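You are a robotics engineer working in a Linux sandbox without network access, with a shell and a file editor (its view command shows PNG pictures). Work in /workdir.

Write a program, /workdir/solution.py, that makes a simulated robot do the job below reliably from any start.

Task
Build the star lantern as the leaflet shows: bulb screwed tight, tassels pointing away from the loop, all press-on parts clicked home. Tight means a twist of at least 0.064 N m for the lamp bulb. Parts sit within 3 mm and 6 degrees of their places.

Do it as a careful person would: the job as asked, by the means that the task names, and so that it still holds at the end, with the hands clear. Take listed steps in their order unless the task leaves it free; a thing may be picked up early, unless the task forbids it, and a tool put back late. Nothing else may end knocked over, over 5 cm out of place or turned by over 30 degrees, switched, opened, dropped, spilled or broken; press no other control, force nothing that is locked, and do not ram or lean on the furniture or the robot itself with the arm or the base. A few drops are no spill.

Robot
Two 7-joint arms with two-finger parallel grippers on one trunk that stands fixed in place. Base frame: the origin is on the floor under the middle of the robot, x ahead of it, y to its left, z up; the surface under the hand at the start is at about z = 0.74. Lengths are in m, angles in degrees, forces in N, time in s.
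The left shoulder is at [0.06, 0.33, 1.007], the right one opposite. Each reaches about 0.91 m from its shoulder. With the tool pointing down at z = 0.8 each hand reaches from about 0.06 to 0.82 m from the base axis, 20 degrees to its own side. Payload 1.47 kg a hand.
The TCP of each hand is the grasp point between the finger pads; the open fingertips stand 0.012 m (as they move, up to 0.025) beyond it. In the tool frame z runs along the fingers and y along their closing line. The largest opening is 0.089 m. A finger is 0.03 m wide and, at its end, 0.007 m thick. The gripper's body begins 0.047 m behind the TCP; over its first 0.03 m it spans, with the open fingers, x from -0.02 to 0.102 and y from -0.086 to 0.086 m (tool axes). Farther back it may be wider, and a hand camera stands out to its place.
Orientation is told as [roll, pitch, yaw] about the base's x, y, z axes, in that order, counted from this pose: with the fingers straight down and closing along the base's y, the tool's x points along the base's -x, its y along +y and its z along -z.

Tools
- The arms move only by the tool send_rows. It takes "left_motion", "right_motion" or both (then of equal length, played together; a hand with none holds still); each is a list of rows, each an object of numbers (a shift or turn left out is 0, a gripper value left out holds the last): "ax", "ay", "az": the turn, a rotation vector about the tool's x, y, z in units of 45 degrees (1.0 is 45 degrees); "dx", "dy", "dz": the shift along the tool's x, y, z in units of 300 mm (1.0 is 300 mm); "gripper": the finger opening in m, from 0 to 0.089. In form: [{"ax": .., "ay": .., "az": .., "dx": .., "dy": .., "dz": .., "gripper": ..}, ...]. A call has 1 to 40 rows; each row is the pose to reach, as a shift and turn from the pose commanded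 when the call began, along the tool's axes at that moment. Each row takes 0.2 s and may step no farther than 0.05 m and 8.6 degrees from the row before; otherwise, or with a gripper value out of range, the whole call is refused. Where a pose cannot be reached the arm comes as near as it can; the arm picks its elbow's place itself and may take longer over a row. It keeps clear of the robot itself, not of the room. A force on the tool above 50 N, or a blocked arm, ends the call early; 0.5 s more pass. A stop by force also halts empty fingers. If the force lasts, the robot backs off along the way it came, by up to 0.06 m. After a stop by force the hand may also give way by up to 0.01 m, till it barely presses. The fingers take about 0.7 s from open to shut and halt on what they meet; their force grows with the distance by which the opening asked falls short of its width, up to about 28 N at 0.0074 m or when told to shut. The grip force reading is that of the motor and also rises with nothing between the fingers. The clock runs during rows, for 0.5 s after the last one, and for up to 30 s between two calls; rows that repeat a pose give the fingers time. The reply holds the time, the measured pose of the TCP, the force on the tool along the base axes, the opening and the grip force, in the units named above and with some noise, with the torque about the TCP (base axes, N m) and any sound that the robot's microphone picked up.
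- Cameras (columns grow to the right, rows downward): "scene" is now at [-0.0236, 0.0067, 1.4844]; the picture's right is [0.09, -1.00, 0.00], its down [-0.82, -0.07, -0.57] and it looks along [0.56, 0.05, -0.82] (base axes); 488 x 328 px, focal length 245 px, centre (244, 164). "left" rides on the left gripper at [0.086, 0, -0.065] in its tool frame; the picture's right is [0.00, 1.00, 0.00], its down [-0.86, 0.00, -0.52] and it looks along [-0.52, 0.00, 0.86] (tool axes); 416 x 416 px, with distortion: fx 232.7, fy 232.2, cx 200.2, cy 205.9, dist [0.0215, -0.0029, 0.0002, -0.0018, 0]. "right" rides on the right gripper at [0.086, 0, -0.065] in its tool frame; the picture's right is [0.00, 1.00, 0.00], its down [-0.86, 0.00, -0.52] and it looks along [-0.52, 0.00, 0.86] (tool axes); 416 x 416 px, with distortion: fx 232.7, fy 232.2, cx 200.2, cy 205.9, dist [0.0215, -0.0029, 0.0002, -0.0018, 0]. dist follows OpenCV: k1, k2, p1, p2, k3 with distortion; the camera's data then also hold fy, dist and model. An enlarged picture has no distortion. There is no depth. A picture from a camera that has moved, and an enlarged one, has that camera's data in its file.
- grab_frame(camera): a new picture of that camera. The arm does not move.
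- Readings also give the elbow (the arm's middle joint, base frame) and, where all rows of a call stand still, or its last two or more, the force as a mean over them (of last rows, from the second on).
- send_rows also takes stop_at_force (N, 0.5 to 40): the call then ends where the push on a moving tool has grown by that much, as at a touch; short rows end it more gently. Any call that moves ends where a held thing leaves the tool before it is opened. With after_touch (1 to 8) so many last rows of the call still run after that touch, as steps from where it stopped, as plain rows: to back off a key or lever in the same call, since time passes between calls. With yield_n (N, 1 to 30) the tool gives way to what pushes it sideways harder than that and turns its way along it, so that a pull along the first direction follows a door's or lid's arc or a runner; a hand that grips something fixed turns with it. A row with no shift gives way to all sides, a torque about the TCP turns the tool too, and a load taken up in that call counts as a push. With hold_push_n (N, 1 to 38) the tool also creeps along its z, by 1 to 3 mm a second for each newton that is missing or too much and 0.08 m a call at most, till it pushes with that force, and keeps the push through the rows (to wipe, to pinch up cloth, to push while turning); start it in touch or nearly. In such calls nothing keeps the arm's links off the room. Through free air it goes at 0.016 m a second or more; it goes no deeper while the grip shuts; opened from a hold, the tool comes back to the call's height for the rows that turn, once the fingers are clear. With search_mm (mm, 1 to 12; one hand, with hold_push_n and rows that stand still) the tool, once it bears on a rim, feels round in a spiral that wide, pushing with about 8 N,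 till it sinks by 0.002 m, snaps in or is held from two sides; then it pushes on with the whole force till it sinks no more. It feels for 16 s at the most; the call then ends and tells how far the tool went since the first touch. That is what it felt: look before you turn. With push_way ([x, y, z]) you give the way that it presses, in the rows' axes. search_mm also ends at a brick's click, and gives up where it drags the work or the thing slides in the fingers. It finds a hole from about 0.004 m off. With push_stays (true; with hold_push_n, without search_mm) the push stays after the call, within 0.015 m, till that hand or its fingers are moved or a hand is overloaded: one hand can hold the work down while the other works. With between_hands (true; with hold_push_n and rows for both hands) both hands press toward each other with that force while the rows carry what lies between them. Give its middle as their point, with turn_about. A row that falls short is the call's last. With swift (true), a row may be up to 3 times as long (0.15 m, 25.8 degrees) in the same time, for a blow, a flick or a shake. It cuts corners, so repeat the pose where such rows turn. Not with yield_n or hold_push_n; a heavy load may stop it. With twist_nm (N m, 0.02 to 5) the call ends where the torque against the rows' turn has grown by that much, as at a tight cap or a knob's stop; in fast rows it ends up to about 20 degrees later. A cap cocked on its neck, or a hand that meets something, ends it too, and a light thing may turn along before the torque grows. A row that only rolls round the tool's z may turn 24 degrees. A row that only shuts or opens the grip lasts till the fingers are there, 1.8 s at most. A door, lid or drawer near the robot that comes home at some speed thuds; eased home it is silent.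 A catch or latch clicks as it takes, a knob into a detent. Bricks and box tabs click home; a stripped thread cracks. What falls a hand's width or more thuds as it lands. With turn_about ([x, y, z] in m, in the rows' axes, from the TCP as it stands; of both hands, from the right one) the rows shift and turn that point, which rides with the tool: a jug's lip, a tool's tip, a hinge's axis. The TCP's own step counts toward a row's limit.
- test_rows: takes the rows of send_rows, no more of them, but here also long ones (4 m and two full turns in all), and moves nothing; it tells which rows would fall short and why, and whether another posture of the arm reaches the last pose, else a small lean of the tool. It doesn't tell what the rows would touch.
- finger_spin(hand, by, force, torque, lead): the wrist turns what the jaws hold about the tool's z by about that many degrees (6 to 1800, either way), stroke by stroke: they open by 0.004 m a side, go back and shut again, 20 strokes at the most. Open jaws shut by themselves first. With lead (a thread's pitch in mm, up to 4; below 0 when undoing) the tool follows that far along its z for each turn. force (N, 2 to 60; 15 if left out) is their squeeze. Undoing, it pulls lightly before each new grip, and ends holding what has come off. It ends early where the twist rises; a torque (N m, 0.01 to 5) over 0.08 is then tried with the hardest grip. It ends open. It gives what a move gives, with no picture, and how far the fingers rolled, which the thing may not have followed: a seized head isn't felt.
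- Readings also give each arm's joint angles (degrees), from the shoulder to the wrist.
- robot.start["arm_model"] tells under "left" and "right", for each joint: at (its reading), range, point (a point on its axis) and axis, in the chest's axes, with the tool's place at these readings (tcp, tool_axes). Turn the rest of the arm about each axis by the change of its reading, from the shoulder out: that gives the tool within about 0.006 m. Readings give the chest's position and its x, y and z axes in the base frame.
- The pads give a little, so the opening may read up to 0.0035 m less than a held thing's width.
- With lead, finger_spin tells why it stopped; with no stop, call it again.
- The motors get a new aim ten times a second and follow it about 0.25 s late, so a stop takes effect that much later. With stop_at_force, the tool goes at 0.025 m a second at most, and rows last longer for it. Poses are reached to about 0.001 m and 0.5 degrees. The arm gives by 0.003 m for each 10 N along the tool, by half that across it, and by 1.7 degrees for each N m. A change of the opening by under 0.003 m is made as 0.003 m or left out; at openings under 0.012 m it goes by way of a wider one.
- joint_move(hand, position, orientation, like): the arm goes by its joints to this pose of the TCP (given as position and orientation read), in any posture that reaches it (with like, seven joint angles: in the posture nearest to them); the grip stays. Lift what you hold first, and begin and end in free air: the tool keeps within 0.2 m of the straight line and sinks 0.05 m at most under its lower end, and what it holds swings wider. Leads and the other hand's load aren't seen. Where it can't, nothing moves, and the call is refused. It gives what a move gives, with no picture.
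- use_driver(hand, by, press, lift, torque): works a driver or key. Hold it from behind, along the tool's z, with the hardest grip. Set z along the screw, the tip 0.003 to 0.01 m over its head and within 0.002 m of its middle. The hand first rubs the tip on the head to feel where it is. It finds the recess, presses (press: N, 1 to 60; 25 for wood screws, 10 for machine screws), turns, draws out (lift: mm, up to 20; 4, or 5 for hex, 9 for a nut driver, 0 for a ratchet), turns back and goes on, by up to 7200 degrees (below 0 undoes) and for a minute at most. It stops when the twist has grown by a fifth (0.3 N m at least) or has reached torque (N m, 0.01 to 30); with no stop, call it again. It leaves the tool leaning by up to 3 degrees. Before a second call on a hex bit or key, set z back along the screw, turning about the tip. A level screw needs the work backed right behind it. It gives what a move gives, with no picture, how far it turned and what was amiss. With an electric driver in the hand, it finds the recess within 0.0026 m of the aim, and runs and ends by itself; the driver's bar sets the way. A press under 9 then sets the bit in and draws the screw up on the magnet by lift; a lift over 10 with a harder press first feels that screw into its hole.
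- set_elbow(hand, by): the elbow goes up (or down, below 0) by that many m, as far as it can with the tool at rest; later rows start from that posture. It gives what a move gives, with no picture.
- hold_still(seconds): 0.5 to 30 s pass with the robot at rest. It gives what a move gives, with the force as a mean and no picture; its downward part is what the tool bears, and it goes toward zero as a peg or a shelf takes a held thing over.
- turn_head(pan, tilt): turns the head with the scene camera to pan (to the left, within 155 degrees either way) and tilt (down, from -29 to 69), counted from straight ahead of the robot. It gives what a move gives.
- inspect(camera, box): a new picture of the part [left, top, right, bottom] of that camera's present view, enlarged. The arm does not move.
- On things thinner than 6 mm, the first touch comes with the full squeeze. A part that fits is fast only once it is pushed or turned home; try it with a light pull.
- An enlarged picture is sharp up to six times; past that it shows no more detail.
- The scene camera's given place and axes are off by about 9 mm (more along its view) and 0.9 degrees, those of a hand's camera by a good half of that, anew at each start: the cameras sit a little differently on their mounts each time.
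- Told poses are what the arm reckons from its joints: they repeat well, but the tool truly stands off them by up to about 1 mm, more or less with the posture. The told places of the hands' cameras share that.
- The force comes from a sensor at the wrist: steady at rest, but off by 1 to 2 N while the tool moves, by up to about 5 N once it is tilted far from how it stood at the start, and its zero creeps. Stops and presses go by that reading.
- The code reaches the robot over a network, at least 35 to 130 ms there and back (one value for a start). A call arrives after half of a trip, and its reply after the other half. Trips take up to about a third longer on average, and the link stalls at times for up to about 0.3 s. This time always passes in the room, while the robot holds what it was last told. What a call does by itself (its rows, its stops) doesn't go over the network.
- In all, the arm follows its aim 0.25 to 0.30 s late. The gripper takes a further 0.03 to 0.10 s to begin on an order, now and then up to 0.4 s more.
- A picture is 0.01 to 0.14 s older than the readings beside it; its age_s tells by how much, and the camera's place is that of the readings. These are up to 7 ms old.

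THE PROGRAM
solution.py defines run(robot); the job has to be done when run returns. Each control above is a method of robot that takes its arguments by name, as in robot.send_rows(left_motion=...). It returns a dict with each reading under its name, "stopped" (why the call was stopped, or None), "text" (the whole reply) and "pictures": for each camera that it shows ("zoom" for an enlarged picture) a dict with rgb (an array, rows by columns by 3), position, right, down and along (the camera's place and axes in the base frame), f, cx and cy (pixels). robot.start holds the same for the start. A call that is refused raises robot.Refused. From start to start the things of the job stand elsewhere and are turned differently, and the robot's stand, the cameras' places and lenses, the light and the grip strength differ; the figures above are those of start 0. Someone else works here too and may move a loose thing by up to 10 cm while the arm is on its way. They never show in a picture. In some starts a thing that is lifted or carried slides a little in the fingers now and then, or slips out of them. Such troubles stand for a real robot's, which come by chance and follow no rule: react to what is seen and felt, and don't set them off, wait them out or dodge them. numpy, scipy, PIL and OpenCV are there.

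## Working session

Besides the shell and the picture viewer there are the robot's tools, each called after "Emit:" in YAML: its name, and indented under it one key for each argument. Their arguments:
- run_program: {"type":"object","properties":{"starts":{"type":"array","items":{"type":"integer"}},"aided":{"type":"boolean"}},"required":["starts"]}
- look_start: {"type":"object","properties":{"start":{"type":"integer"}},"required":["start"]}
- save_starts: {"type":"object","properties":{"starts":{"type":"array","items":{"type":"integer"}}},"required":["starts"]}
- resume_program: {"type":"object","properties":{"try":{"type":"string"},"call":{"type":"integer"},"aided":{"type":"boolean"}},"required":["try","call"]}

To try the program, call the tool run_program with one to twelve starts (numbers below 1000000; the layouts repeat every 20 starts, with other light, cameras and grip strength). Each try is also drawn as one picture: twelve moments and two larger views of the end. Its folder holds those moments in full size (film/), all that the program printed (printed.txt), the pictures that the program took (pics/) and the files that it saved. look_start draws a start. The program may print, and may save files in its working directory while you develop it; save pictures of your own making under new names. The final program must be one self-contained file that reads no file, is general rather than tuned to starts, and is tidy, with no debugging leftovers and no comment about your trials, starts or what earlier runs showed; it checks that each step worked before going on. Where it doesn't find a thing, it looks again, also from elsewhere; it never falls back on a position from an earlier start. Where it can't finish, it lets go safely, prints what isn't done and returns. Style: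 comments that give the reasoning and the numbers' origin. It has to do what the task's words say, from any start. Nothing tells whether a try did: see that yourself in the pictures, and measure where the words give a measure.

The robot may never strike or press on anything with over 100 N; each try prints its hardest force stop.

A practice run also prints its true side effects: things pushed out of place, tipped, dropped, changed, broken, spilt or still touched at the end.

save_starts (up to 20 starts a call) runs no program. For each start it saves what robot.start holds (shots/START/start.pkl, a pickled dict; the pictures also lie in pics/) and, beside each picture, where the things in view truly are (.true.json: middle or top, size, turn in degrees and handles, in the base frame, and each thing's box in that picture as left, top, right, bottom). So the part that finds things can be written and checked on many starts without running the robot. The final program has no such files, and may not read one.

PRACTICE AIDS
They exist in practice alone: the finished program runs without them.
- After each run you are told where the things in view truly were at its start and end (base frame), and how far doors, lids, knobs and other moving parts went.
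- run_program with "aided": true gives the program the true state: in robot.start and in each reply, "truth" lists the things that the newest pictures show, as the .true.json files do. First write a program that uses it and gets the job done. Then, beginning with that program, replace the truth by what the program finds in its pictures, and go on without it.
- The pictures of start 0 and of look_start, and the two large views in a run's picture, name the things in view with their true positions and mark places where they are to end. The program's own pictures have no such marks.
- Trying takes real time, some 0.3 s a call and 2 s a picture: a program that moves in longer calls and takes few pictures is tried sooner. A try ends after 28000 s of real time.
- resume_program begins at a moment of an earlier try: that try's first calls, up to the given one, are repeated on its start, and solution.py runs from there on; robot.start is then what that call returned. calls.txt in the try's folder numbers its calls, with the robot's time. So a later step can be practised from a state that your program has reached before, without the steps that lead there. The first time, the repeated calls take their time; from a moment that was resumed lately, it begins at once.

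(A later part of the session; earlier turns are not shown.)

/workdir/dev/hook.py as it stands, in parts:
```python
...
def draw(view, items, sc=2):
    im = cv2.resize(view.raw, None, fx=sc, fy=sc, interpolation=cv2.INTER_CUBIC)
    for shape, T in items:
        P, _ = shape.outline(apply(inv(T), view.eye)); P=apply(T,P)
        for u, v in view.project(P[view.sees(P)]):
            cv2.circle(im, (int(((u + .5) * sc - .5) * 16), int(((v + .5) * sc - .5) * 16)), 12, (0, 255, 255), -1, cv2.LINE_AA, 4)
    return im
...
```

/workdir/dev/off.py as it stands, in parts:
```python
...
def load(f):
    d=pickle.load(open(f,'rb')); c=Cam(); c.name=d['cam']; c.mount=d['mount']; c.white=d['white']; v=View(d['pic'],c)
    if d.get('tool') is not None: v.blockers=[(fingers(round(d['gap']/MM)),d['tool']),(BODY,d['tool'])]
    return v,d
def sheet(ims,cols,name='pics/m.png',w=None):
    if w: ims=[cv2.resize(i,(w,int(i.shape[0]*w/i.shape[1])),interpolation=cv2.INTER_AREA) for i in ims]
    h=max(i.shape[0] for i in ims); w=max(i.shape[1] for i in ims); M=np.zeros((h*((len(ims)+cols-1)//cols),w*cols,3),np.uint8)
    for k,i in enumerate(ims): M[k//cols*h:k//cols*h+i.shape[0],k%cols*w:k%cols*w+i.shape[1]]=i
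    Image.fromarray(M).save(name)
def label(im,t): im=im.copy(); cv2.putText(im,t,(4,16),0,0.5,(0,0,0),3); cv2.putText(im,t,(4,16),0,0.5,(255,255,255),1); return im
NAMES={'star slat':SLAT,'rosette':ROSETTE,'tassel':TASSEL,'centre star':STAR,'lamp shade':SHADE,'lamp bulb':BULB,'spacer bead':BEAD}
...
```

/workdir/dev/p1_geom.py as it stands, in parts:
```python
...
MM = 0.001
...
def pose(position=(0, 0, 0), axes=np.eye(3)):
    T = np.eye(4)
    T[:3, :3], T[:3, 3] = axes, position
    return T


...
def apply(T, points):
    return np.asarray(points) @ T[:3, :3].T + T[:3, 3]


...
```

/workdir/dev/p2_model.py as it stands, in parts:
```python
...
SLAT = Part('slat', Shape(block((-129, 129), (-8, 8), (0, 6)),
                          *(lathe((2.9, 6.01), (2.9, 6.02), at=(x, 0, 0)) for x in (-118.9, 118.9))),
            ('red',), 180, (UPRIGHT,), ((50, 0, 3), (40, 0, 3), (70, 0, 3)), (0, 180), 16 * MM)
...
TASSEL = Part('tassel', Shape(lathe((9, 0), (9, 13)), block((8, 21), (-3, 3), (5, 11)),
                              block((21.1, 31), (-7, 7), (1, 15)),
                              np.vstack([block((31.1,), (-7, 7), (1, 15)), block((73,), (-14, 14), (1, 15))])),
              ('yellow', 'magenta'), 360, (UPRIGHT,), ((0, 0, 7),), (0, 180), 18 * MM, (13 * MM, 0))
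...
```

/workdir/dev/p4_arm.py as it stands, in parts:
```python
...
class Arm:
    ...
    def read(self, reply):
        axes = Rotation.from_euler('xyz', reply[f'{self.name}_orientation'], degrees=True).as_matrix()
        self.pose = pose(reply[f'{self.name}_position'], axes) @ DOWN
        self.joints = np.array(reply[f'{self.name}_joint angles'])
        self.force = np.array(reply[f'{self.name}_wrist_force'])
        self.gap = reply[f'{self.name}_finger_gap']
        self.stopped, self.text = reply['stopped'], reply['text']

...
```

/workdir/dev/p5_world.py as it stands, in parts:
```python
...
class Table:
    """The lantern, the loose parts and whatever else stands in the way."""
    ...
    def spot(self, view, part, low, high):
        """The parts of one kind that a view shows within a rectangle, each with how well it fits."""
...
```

View /workdir/pics/m.png

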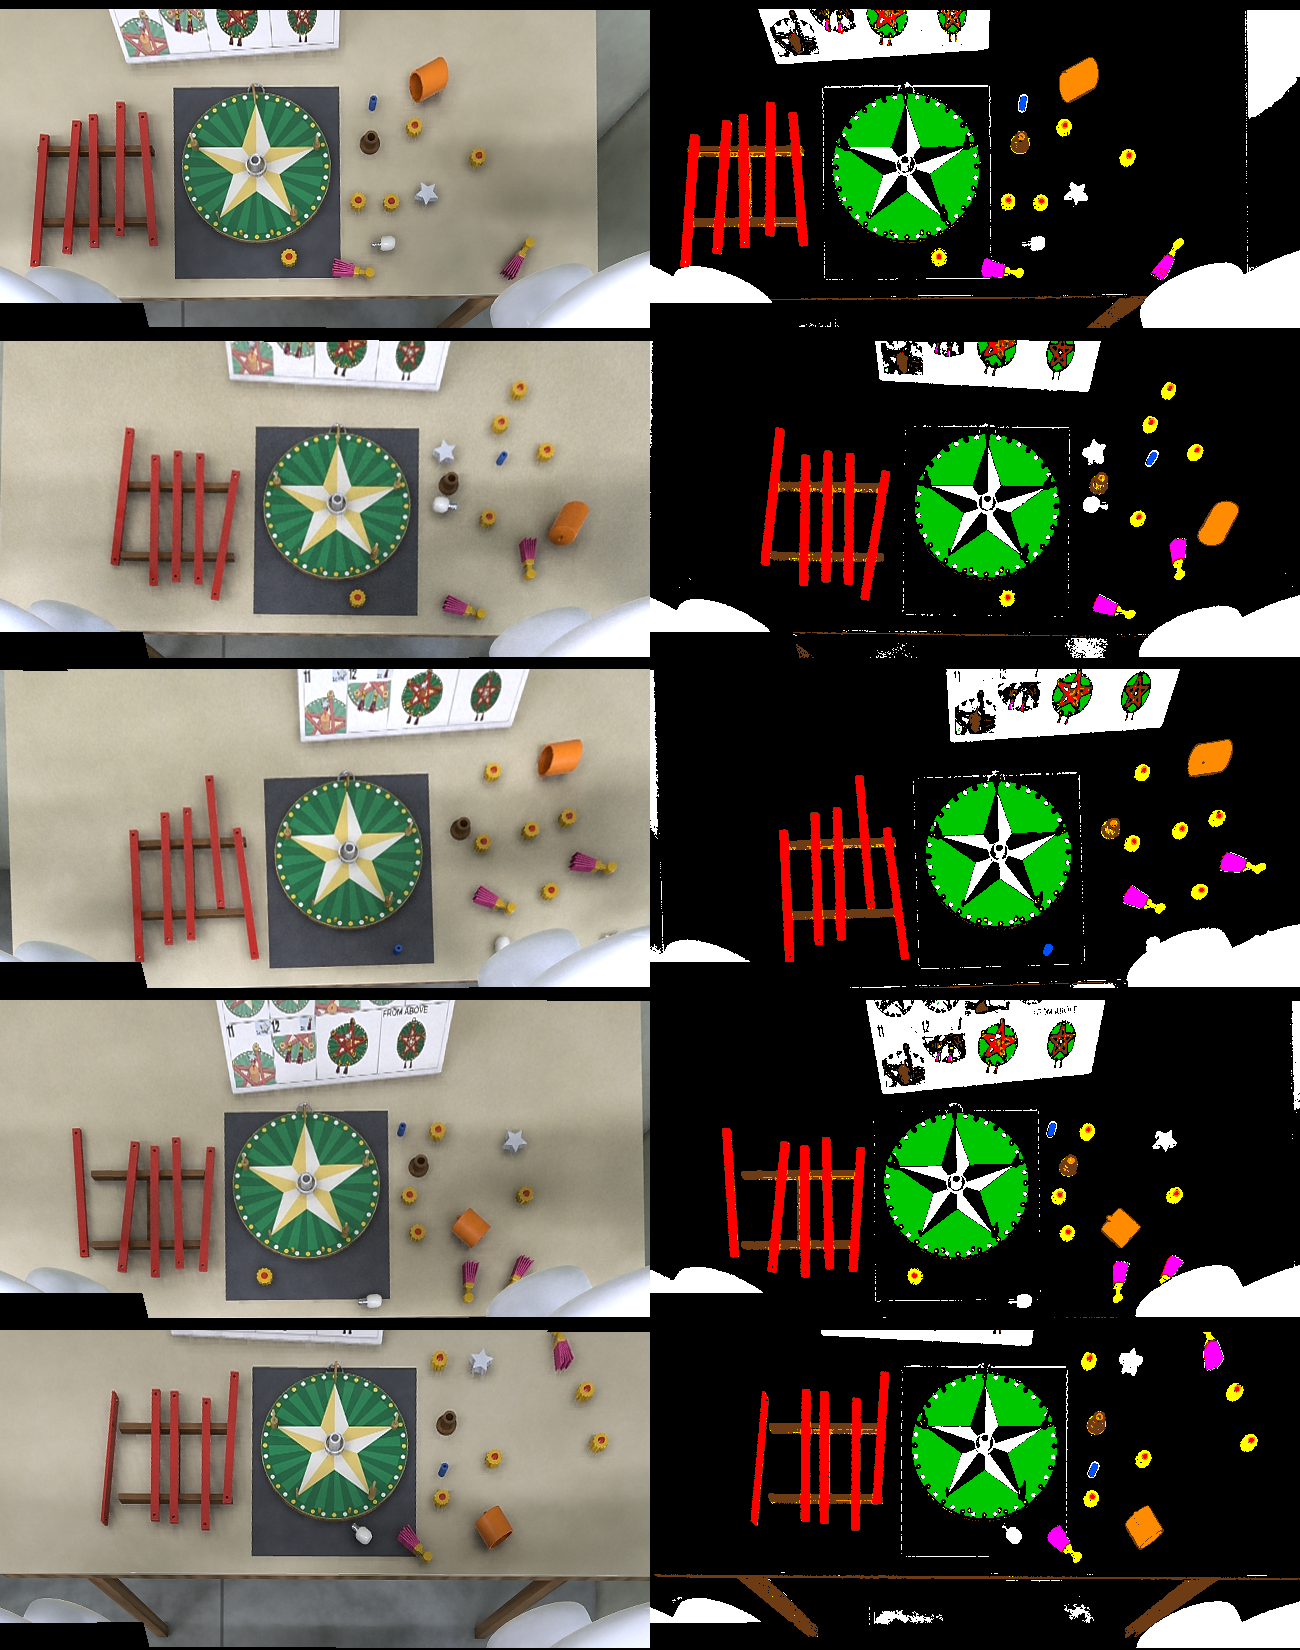

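```bash
cd /workdir; cat > dev/t.py <<'EOF'
exec(open('dev/off.py').read())
class A: shoulder=np.zeros(3)
ims=[]
for s in range(10):
  out=[]
  for f in sorted(glob.glob(f'runs/022_start{s}/P*.pkl')):
    v,d=load(f); th=d['th']; part=NAMES[th['name']]; t=Table([A]); t.lantern=d['lantern']; c=np.array(th['centre']); r=0.16 if part is SLAT else 0.07
    t0=time.time(); res=t.spot(v,part,c-r,c+r); dt=time.time()-t0
    if not res: out.append(f'{part.name} NONE'); ims.append(label(draw(v,[],1),f)); continue
    C=part.shape.corners; mid=(C.min(0)+C.max(0))/2
    sc,th2=min(res,key=lambda x:norm(apply(x[1].pose,mid)-c)); e=(apply(th2.pose,mid)-c)/MM
    tilt=np.degrees(np.arccos(th2.pose[2,2]))
    out.append(f'{part.name[:4]} {sc:.2f} [{e[0]:.1f} {e[1]:.1f} {e[2]:.1f}] t{tilt:.0f}/{th["tilt"]}')
    if sc<0.62 and part is not TASSEL or (part is TASSEL and s==2): ims.append(label(draw(v,[(part.shape,th2.pose)],1),f'{s} {sc:.2f}'))
  print(s,'; '.join(out))
print(len(ims)); sheet(ims[:20],5,w=350)
EOF
time python dev/t.py
```

```text
Traceback (most recent call last):
  File "/workdir/dev/t.py", line 8, in <module>
    t0=time.time(); res=t.spot(v,part,c-r,c+r); dt=time.time()-t0
                        ~~~~~~^^^^^^^^^^^^^^^^
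  File "<string>", line 740, in spot
  File "<string>", line 467, in search_part
ValueError: The truth value of an array with more than one element is ambiguous. Use a.any() or a.all()

real	0m3.464s
user	0m3.687s
sys	0m0.056s
```

View /workdir/pics/m.png

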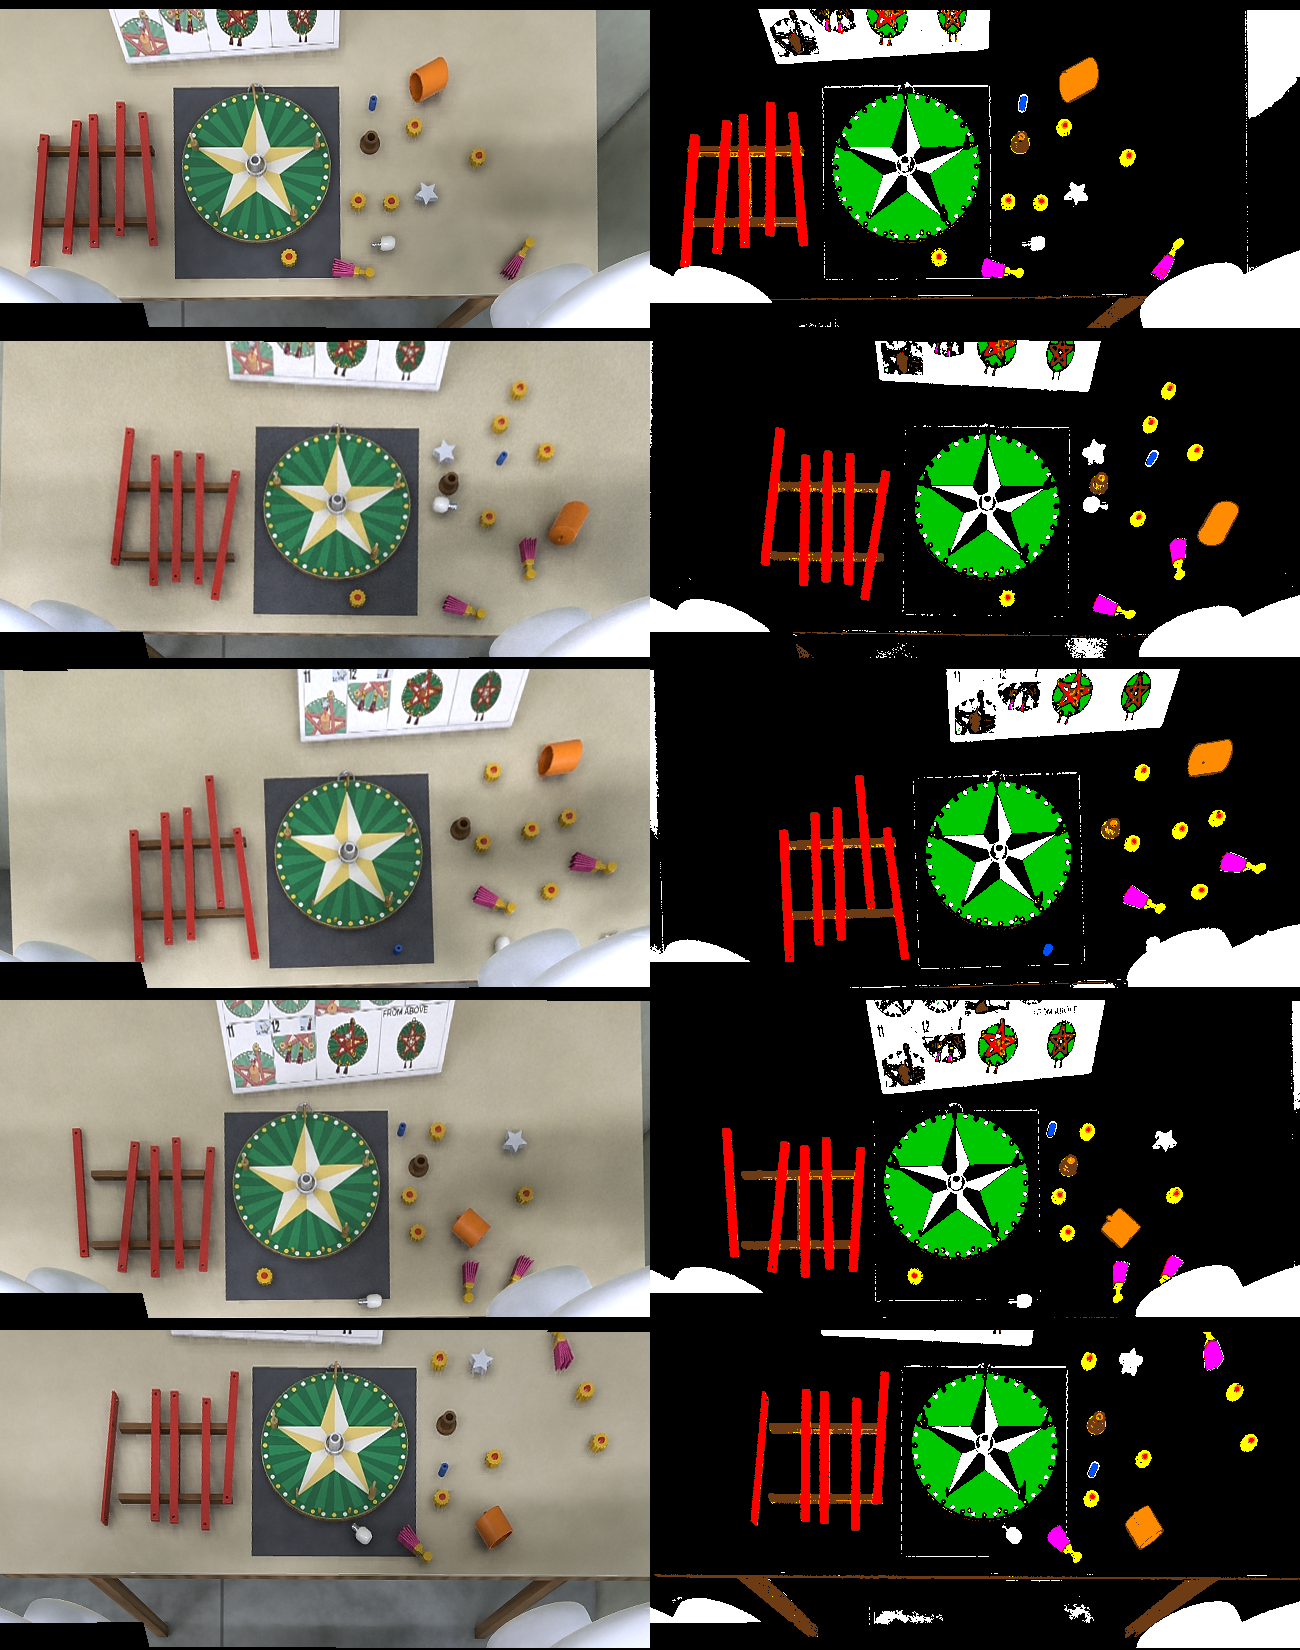

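```bash
cd /workdir && ls dev && cat dev/p1_geom.py dev/p2_model.py
```

```text
ba.py
build.py
e1.py
exp0.py
hook.py
kin.py
kin_test.py
lib0.py
meas.py
meas2.py
mk.sh
mont.py
obs.pkl
off.py
ov.py
p1_geom.py
p2_model.py
p3_vision.py
p4_arm.py
p5_world.py
p6_job.py
starts.py
t.py
vis0.py
x.pkl
"""Builds the star lantern: finds each part, carries it to its place, presses it home and checks it.

Poses are 4 x 4 matrices in metres. Shapes are written in millimetres, as they were measured in
enlarged pictures. The fits leave less than a millimetre of play, which is less than the error of
the arms and cameras, so a held part and the lantern are always measured by the same camera from
the same spot: the errors common to both then drop out.
"""
import functools
import itertools
from dataclasses import dataclass

import cv2
import numpy as np
from numpy.linalg import inv, norm
from scipy.optimize import least_squares
from scipy.spatial import ConvexHull
from scipy.spatial.transform import Rotation

MM = 0.001
X, Y, Z = np.eye(3)
DOWN = np.diag([-1.0, 1.0, -1.0, 1.0])  # the tool at roll, pitch and yaw 0
TABLE = 0.74                            # the height that the task gives; the cameras refine it


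class Trouble(Exception):
    """A step did not go as it should and has to be tried anew."""


# ---------------------------------------------------------------------------------------------
# Poses and shapes

def pose(position=(0, 0, 0), axes=np.eye(3)):
    T = np.eye(4)
    T[:3, :3], T[:3, 3] = axes, position
    return T


def turn(axis, degrees):
    return pose(axes=Rotation.from_rotvec(np.radians(degrees) * axis).as_matrix())


def nudge(x):
    """The pose of a shift x[:3] and a rotation vector x[3:]."""
    return pose(x[:3], Rotation.from_rotvec(x[3:]).as_matrix())


def raised(T, height):
    return pose(height * Z) @ T


def apply(T, points):
    return np.asarray(points) @ T[:3, :3].T + T[:3, 3]


def apart(A, B):
    """Distance and angle (degrees) between two poses."""
    cosine = (np.trace(A[:3, :3].T @ B[:3, :3]) - 1) / 2
    return norm(A[:3, 3] - B[:3, 3]), np.degrees(np.arccos(np.clip(cosine, -1, 1)))


def heading(direction):
    return np.degrees(np.arctan2(direction[1], direction[0]))


def polar(radius, degrees, z=0.0):
    return np.array([radius * np.cos(np.radians(degrees)), radius * np.sin(np.radians(degrees)), z])


def lathe(*profile, at=(0, 0, 0)):
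    """Corners of a round body, from (radius, height) pairs."""
    return np.array([polar(r, a, z) + at for r, z in profile for a in range(0, 360, 10)]) * MM


def block(xs, ys, zs):
    return np.array(list(itertools.product(xs, ys, zs))) * MM


def toothed(count, outer, inner, heights):
    """One convex wedge for each point of a star or tooth of a wheel."""
    half = 180 / count
    wedge = [(0, 0), (inner, -half), (outer, 0), (inner, half)]
    return [np.array([polar(r, a + 2 * half * k, z) for r, a in wedge for z in heights]) * MM
            for k in range(count)]


class Shape:
    """A union of convex pieces, each given by its corners."""

    def __init__(self, *pieces):
        self.pieces, self.planes, marks = pieces, [], []
        for k, corners in enumerate(pieces):
            hull = ConvexHull(corners)
            faces = hull.equations
            self.planes.append(np.unique(faces.round(7), axis=0))
            for face, (ends, neighbours) in enumerate(zip(hull.simplices, hull.neighbors)):
                for i, other in enumerate(neighbours):
                    if other > face and faces[face, :3] @ faces[other, :3] < 0.9999:
                        a, b = corners[np.delete(ends, i)]
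                        count = int(np.ceil(norm(b - a) / (1.5 * MM)))
                        spots = a + np.outer((np.arange(count) + 0.5) / count, b - a)
                        rest = np.r_[(b - a) / norm(b - a), faces[face, :3], faces[other, :3], k]
                        marks.append(np.c_[spots, np.tile(rest, (count, 1))])
        # Marks along all edges: place, direction, the normals of the two faces, and the piece.
        self.marks, self.along, self.left, self.right, self.owner = np.hsplit(np.vstack(marks), [3, 6, 9, 12])
        self.corners = np.vstack(pieces)
        self.cloud = self.marks[np.unique((self.marks / (3 * MM)).round(), axis=0, return_index=True)[1]]

    def distance(self, points):
        """A lower bound of the distance to the nearest of the points; below zero if one is inside."""
        return min((points @ p[:, :3].T + p[:, 3]).max(1).min(initial=1.0) for p in self.planes)

    def hides(self, points, eye, owner=None, margin=0.05 * MM):
        """Which points are hidden from the eye by pieces other than their owner."""
        hidden = np.zeros(len(points), bool)
        for k, planes in enumerate(self.planes):
            slope = (eye - points) @ planes[:, :3].T + 1e-12
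            crossing = (margin - points @ planes[:, :3].T - planes[:, 3]) / slope
            enters = np.where(slope < 0, crossing, 0).max(1).clip(0)
            leaves = np.where(slope > 0, crossing, 1).min(1)
            hidden |= (enters < leaves) & (owner != k)
        return hidden

    def outline(self, eye):
        """The marks on the silhouette and on visible sharp edges, with their directions."""
        left, right = (((eye - self.marks) * normal).sum(1) > 0 for normal in (self.left, self.right))
        sharp = (self.left * self.right).sum(1) < 0.5
        shown = np.flatnonzero((left != right) | (left & sharp))
        shown = shown[~self.hides(self.marks[shown], eye, self.owner[shown, 0])]
        return self.marks[shown], self.along[shown]


# ---------------------------------------------------------------------------------------------
# The kit. A part's origin is the mouth of the hole in its underside (the bulb's: its tip), and its
# z points up once it is fitted. The lantern's origin is the middle of its face, with x to the loop.

@dataclass(frozen=True, eq=False)
class Part:
    name: str
    shape: Shape
    colours: tuple
    period: float        # degrees about its z after which it looks the same; 0 if it is round
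    rests: tuple         # (axis, degrees): the ways it can lie, as turns from upright
    holds: tuple         # points (mm) that may lie between the pads, the best first
    spins: tuple         # turns of the tool about the part's z at which the pads sit well
    width: float         # between the pads
    crown: tuple = None  # press-on parts: the height of the face to press, and the finger gap for it

    def turns(self):
        return [turn(Z, angle) for angle in range(0, 360, self.period or 30)]


UPRIGHT, LYING, UPSIDE_DOWN = (X, 0), (Y, 90), (X, 180)

BULB = Part('bulb', Shape(lathe((4, 0), (6.6, 3), (6.6, 17.4)),
                          lathe((9, 17.5), (12.5, 23), (12.5, 38), (9.5, 43.5), (4, 46))),
            ('white',), 0, (LYING,), ((0, 0, 31),), (0,), 25 * MM)
SHADE = Part('shade', Shape(lathe((24, 0), (24, 54)), lathe((21, -0.02), (21, -0.01)),
                            lathe((2.8, 54.1), (2.8, 62), (2, 63))),
             ('orange',), 0, (LYING, UPRIGHT), ((0, 0, 32),), (0,), 48 * MM, (54 * MM, 16 * MM))
SLAT = Part('slat', Shape(block((-129, 129), (-8, 8), (0, 6)),
                          *(lathe((2.9, 6.01), (2.9, 6.02), at=(x, 0, 0)) for x in (-118.9, 118.9))),
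            ('red',), 180, (UPRIGHT,), ((50, 0, 3), (40, 0, 3), (70, 0, 3)), (0, 180), 16 * MM)
BEAD = Part('bead', Shape(lathe((7, 0), (7, 18)), lathe((2.9, 18.01), (2.9, 18.02))),
            ('blue',), 0, (UPRIGHT, LYING), ((0, 0, 11),), (0,), 14 * MM)
ROSETTE = Part('rosette', Shape(*toothed(12, 16, 13.5, (0, 12)), lathe((7, 12.01), (5.6, 14.5), (1, 16))),
               ('yellow', 'red'), 30, (UPRIGHT,), ((0, 0, 6),), (15,), 30.9 * MM, (12 * MM, 17 * MM))
STAR = Part('star', Shape(*toothed(5, 24, 12, (3, 14)), lathe((7, 0), (7, 2.99))),
            ('white',), 72, (UPRIGHT,), ((7.4, 0, 8),), (0, 180), 45.6 * MM, (14 * MM, 0))
TASSEL = Part('tassel', Shape(lathe((9, 0), (9, 13)), block((8, 21), (-3, 3), (5, 11)),
                              block((21.1, 31), (-7, 7), (1, 15)),
                              np.vstack([block((31.1,), (-7, 7), (1, 15)), block((73,), (-14, 14), (1, 15))])),
              ('yellow', 'magenta'), 360, (UPRIGHT,), ((0, 0, 7),), (0, 180), 18 * MM, (13 * MM, 0))
PARTS = (SLAT, TASSEL, ROSETTE, SHADE, BEAD, STAR, BULB)

# The posts in the order in which the slats join them, with the heights of collar and top (mm).
POSTS = [polar(125, 144 * k) for k in range(5)]
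COLLARS, POST_TOPS = (0, 0, 6, 12, 18), (39, 21, 27, 33, 39)
PEGS = [np.array([-131.6, y, 0]) for y in (30, -30)]
DISC, FACE = 146 * MM, 10 * MM  # the back's radius, and its face's height over the table
FITTINGS = Shape(*(lathe((2.5, 0), (2.5, top - 1), (1.7, top), at=at) for at, top in zip(POSTS, POST_TOPS)),
                 *(lathe((7, 0), (7, collar), at=at) for at, collar in zip(POSTS, COLLARS) if collar),
                 *(lathe((2.8, 0), (2.8, 8), (2, 9), at=at) for at in PEGS),
                 lathe((10.5, 0), (10.5, 18)), lathe((20.7, 0), (20.7, 7)))
RIM = Shape(lathe((146, -8), (146, 0)), lathe((11, -5), (11, -2), at=(157, 0, 0)))  # with the loop


@dataclass(frozen=True, eq=False)
class Step:
    name: str
    part: Part
    seat: np.ndarray  # the part's pose on the lantern
    entry: float      # how far above the seat it first meets its post, peg or socket


def leaflet_steps():
    def step(name, part, at, z, entry, facing=0):
        return Step(name, part, pose((at + z * Z) * MM) @ turn(Z, facing), entry * MM)

    def slat(k):
        a, b = k, (k + 1) % 5
        return step(f'slat {k + 1}', SLAT, (POSTS[a] + POSTS[b]) / 2, 6 * k,
                    max(POST_TOPS[a], POST_TOPS[b]) - 6 * k, heading(POSTS[b] - POSTS[a]))

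    middle = np.zeros(3)
    return [step('bulb', BULB, middle, 1, 17), step('shade', SHADE, middle, 0, 7),
            *map(slat, range(4)), step('bead', BEAD, POSTS[0], 6, 33), slat(4),
            *(step(f'rosette {k + 1}', ROSETTE, POSTS[k], POST_TOPS[k] - 9, 9) for k in range(5)),
            step('star', STAR, middle, 54, 9),
            *(step(f'tassel {k + 1}', TASSEL, PEGS[k], 0, 9, 180) for k in range(2))]


class Print:
    """The pattern on the lantern's face: a star, and 40 dots of 4 mm radius round the rim."""
    star = np.array([polar((125, 47.7)[k % 2], 36 * k) for k in range(10)]) * MM
    dots = np.array([polar(138, 9 * k) for k in range(40)]) * MM

    def __init__(self):
        marks = [(dot + polar(4 * MM, a), polar(1, a + 90)) for dot in self.dots for a in range(0, 360, 30)]
        for a, b in zip(self.star, np.roll(self.star, -1, axis=0)):
            marks += [(a + (b - a) * t, (b - a) / norm(b - a)) for t in np.linspace(0.1, 0.9, 20)]
        self.marks, self.along = np.array(marks).transpose(1, 0, 2)

    def outline(self, eye):
        """All edges run anticlockwise round what is pale."""
        return self.marks, self.along

    def green(self, cell):
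        """A map of the face: 1 where it is green, -1 where it is pale and just outside it."""
        size = int((DISC + 10 * MM) / cell)
        x, y = np.mgrid[-size:size + 1, -size:size + 1] * cell
        face = np.where(np.hypot(x, y) < DISC, 1, -1 * (np.hypot(x, y) < size * cell)).astype(np.float32)
        for corners in [self.star] + [dot + lathe((4, 0)) for dot in self.dots]:
            cv2.fillPoly(face, [((corners[:, 1::-1] / cell + size) * 16).astype(np.int32)], -1, shift=4)
        return face


PRINT = Print()

# ---------------------------------------------------------------------------------------------
# The hand, in tool axes, as measured in side views

PAD = 16 * MM  # half a finger's width
BODY = Shape(block((-25, 25), (-51, 51), (-47, -130)))
BULK = Shape(*BODY.pieces, block((-60, -30), (-18, 18), (-85, -130)),      # the box on its back
             np.vstack([block((70, 108), (-16, 16), (-80, -95)), block((94,), (-16, 16), (-64,)),
                        block((30,), (-8, 8), (-130,))]),                  # the camera on its stalk
             lathe((45, -130), (50, -190), (105, -215), (105, -290)))      # the wrist


def fingertip(gap):
    """How far the fingertips stand beyond the TCP: they swing on links of 55 mm."""
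    return 0.012 + np.sqrt(0.055 ** 2 - (0.035465 - (0.0889 - gap) / 2) ** 2) - 0.04204


@functools.cache
def fingers(gap_mm):
    tip = fingertip(gap_mm * MM) / MM
    pad = block((-16, 16), (0, 8), (0, -40))
    back = np.vstack([block((-8, 8), (0, 8), (0,)), block((-8, 8), (15,), (-9,)), block((-14, 14), (0, 30), (-55,))])
    knuckle = np.vstack([block((-8, 8), (0, 30), (-55,)), block((-8, 8), (0, 54), (-68, -80))])
    return Shape(*((piece + np.array([0, gap_mm / 2, tip]) * MM) * [1, side, 1]
                   for piece in (pad, back, knuckle) for side in (1, -1)))
```

```bash
cd /workdir && cat dev/p3_vision.py
```

```text
# ---------------------------------------------------------------------------------------------
# Seeing

# Hue (degrees) and saturation once the white of the lantern's print has been made neutral.
COLOURS = {'red': (345, 372, 0.45), 'orange': (12, 32, 0.65), 'yellow': (32, 62, 0.6), 'green': (100, 190, 0.3),
           'blue': (195, 250, 0.35), 'magenta': (305, 345, 0.4), 'brown': (8, 34, 0.33)}


class Camera:
    """A camera with what has been learnt about it: how it sits on its mount, and its colour cast."""

    def __init__(self, robot, name):
        self.robot, self.name = robot, name
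        self.mount, self.white = np.eye(4), np.full(3, 200.0)
        self.whole = self.take([0, 0, *robot.start['pictures'][name]['rgb'].shape[1::-1]])

    def take(self, box):
        """Enlarged pictures are free of distortion, so no others are used."""
        reply = self.robot.inspect(camera=self.name, box=[int(round(side)) for side in box])
        return View(reply['pictures']['zoom'], self)

    def look(self):
        self.whole = self.take([0, 0, *self.whole.size])
        return self.whole

    def zoom(self, points, place):
        """A picture of just these points; place is where the camera stands now."""
        size = self.whole.size
        pixels = self.whole.project(apply(self.whole.place @ inv(place), points)).clip(0, size)
        low, high = pixels.min(0), pixels.max(0)
        half = size / 2 * np.clip(((high - low) / size).max(), 1 / 5, 1)
        middle = np.clip((low + high) / 2, half, size - half)
        return self.take([*(middle - half), *(middle + half)])


class View:
    """A picture with its camera's pose, and the (shape, pose) pairs known to stand in its way."""

    def __init__(self, picture, camera):
        self.raw, self.camera, self.blockers = picture['rgb'], camera, []
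        self.size = np.array(self.raw.shape[1::-1])
        self.focal, self.centre = picture['f'], np.array([picture['cx'], picture['cy']]) - 0.5
        axes = Rotation.from_matrix(np.c_[picture['right'], picture['down'], picture['along']])
        self.told = pose(picture['position'], axes.as_matrix())

    @property
    def place(self):
        return self.told @ self.camera.mount

    @property
    def eye(self):
        return self.place[:3, 3]

    def project(self, points):
        ahead = (points - self.eye) @ self.place[:3, :3]
        return self.centre + self.focal * ahead[..., :2] / ahead[..., 2:].clip(MM)

    def onto(self, z, points):
        """Where the lines of sight through the points meet the level z."""
        rays = points - self.eye
        return self.eye + rays * (z - self.eye[2]) / rays[..., 2:]

    def sample(self, pixels):
        """The colours at a two-dimensional array of pixels, with white as 1."""
        u, v = np.moveaxis(pixels.astype(np.float32), -1, 0)
        colours = cv2.remap(self.raw.astype(np.float32), u, v, cv2.INTER_CUBIC, borderMode=cv2.BORDER_REPLICATE)
        return (colours.clip(0) / self.camera.white).astype(np.float32)

    def sees(self, points):
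        pixels = self.project(points)
        seen = ((pixels > 3) & (pixels < self.size - 4)).all(1)
        for shape, T in self.blockers:
            back = inv(T)
            seen[seen] = ~shape.hides(apply(back, points[seen]), apply(back, self.eye), margin=0.5 * MM)
        return seen

    def chart(self, colours, grid):
        """For a grid of points: 1 where it shows one of the colours, -1 where not, 0 where unseen."""
        hue, saturation, value = cv2.split(cv2.cvtColor(self.sample(self.project(grid)), cv2.COLOR_RGB2HSV))
        found = np.zeros(hue.shape, bool)
        for colour in colours:
            if colour == 'white':
                found |= (value > 0.55) & ((saturation < 0.08) | ((hue > 150) & (saturation < 0.3)))
            else:
                low, high, least = COLOURS[colour]
                found |= ((hue - low) % 360 < high - low) & (saturation > least) & (value > 0.1)
        return np.where(found, 1, -1).astype(np.float32) * self.sees(grid.reshape(-1, 3)).reshape(found.shape)


def level_grid(low, high, z, cell):
    x, y = np.mgrid[low[0]:high[0]:cell, low[1]:high[1]:cell]
    return np.dstack([x, y, np.full_like(x, z)])


def find_edges(view, marks, along, reach, pale_inside):
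    """For each mark, the likeliest edge within reach pixels across it: normal, pixel and weight."""
    pixels = view.project(marks)
    tangent = view.project(marks + 0.1 * MM * along) - pixels
    tangent /= norm(tangent, axis=1, keepdims=True)
    normal = tangent[:, ::-1] * [1, -1]
    offsets = np.arange(-reach - 2, reach + 2.1, 0.5)
    across = pixels[:, None] + normal[:, None] * offsets[:, None]
    profile = sum(view.sample(across + side * tangent[:, None]) for side in (-1, 0, 1)) / 3
    change = profile[:, 3:] - profile[:, :-3]
    # Red tells both the white and the yellow of the print from its green.
    strength = change[..., 0].clip(0) if pale_inside else norm(change, axis=2)
    offsets = (offsets[4:-1] + offsets[1:-4]) / 2
    before, here, after = strength[:, :-2], strength[:, 1:-1], strength[:, 2:]
    merit = np.sqrt(here) * ((here > after) & (here >= before)) * np.exp(-(offsets / reach) ** 2)
    best = np.arange(len(marks)), merit.argmax(1)
    a, b, c = before[best], here[best], after[best]
    offset = offsets[best[1]] + 0.25 * np.clip((a - c) / (a - 2 * b + c - 1e-9), -1, 1)
    return normal, pixels + normal * offset[:, None], np.clip((b - 0.02) / 0.06, 0, 1) * (merit[best] > 0)


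def fit(view, model, T, play, axes=np.eye(3), reach=3 * MM):
    """Moves the model from T until its edges lie on the picture's.

    play holds the likely shifts (mm) and turns (degrees) along the given axes. Returns the pose
    and the share of the visible edges that was found, which is about 0.8 for a true fit.
    """
    play = np.r_[np.array(play[:3]) * MM, np.radians(play[3:])]
    pivot = pose(apply(T, model.marks.mean(0)), axes)
    start = inv(pivot) @ T
    first = max(3.0, reach * view.focal / norm(pivot[:3, 3] - view.eye))
    x, found = np.zeros(6), 0.0

    def moved(x):
        return pivot @ nudge(x * play) @ start

    for pixels in np.r_[np.geomspace(first, 2, 4), 2]:
        marks, along = model.outline(apply(inv(moved(x)), view.eye))
        seen = view.sees(apply(moved(x), marks))
        if seen.sum() < 20:
            return T, 0.0
        marks, along = marks[seen], along[seen] @ moved(x)[:3, :3].T
        normal, edge, weight = find_edges(view, apply(moved(x), marks), along, pixels, model is PRINT)

        def misses(x):
            return ((view.project(apply(moved(x), marks)) - edge) * normal).sum(1)

        slopes = np.array([misses(x + 1e-3 * e) - misses(x) for e in np.eye(6)]).T / 1e-3
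        for _ in range(4):
            miss = misses(x)
            w = weight / (1 + (miss / (0.25 * pixels)) ** 2) ** 2 / (0.5 * pixels) ** 2
            x = x - np.linalg.solve(slopes.T @ (slopes * w[:, None]) + np.eye(6), slopes.T @ (w * miss) + x)
        found = np.mean(weight * np.exp(-(misses(x) / 1.2) ** 2))
    return moved(x), found


def best_shift(chart, pattern):
    """The best score of a square pattern on a chart, and the cell where its middle then lies."""
    half = len(pattern) // 2
    scores = cv2.matchTemplate(np.pad(chart, half), pattern, cv2.TM_CCORR)
    return scores.max(), np.unravel_index(scores.argmax(), scores.shape)


def search_lantern(view, low, high, z):
    """The lantern's rough pose, but for a multiple of 72 degrees, or None."""
    cell = 2.5 * MM
    grid = level_grid(low, high, z, cell)
    chart, face = view.chart(('green',), grid), PRINT.green(cell)
    middle = (len(face) // 2,) * 2
    score, at, angle = max((*best_shift(chart, cv2.warpAffine(face, cv2.getRotationMatrix2D(middle, a, 1), face.shape)), a)
                           for a in range(0, 72, 2))
    return pose(grid[at]) @ turn(Z, angle) if score > 0.2 * np.abs(face).sum() else None


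def silhouette(view, shape, T, centre, cell, half):
    """The shape as the view shows it on the level of centre, in a square round centre."""
    patch = np.zeros((2 * half + 1,) * 2, np.uint8)
    for piece in shape.pieces:
        corners = (view.onto(centre[2], apply(T, piece)) - centre)[:, 1::-1] / cell + half
        cv2.fillConvexPoly(patch, cv2.convexHull((corners * 16).astype(np.int32)), 1, shift=4)
    return patch


def search_part(view, part, low, high, floor, wanted=None):
    """Things of the part's colour and outline that lie on a level: for each, its likeliest poses.

    wanted tells for a grid of points whether to search there.
    """
    corners = part.shape.corners
    middle = (corners.min(0) + corners.max(0)) / 2
    radius = norm(corners - middle, axis=1).max()
    cell = np.clip(radius / 30, 0.7 * MM, 2 * MM)
    half = int(1.5 * radius / cell) + 4
    rests = [turn(*rest) @ pose(-middle) for rest in part.rests]
    rests = [raised(T, floor - apply(T, corners)[:, 2].min()) for T in rests]
    grid = level_grid(low, high, apply(rests[0], middle)[2], cell)
    chart = view.chart(part.colours, grid) * (wanted(grid) if wanted else 1)
    least = 0.3 * np.prod(np.sort(np.ptp(corners, axis=0))[[0, 2]]) / cell ** 2
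    untried, things = chart > 0, []
    for _ in range(12):
        _, labels, stats, _ = cv2.connectedComponentsWithStats(untried.astype(np.uint8))
        if stats[1:, 4].max(initial=0) < least:
            break
        blob = labels == stats[1:, 4].argmax() + 1
        cells = np.argwhere(blob)
        window = tuple(slice(max(a - 8, 0), b + 9) for a, b in zip(cells.min(0), cells.max(0)))
        centre, guesses = grid[blob].mean(0), []
        for rest, T in zip(part.rests, rests):
            period = (part.period or 1) if rest in (UPRIGHT, UPSIDE_DOWN) else 360
            step = min(np.degrees(2 * MM / radius), 6)
            for angle in np.arange(0, period, step):
                guess = pose(centre * [1, 1, 0]) @ turn(Z, angle) @ T
                inside = silhouette(view, part.shape, guess, centre, cell, half)
                pattern = (2.0 * inside - cv2.dilate(inside, np.ones((7, 7)))).astype(np.float32)
                score, at = best_shift(chart[window], pattern)
                guesses.append((score / np.abs(pattern).sum(), pose(grid[window][at] - centre) @ guess))
        guesses.sort(key=lambda guess: -guess[0])
        if guesses[0][0] < 0.35:
            untried &= ~blob
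            continue
        likely = []
        for score, T in guesses:
            if score > guesses[0][0] - 0.2 and len(likely) < 4 and all(apart(T, U)[1] > 25 for U in likely):
                likely.append(T)
        things.append((guesses[0][0], likely))
        size = max(chart.shape)
        taken = silhouette(view, part.shape, likely[0], grid[0, 0], cell, size)[size:, size:]
        taken = cv2.dilate(taken, np.ones((3, 3)))[:len(chart), :chart.shape[1]] > 0
        chart[taken & untried] = 0
        untried &= ~taken
    return things
```

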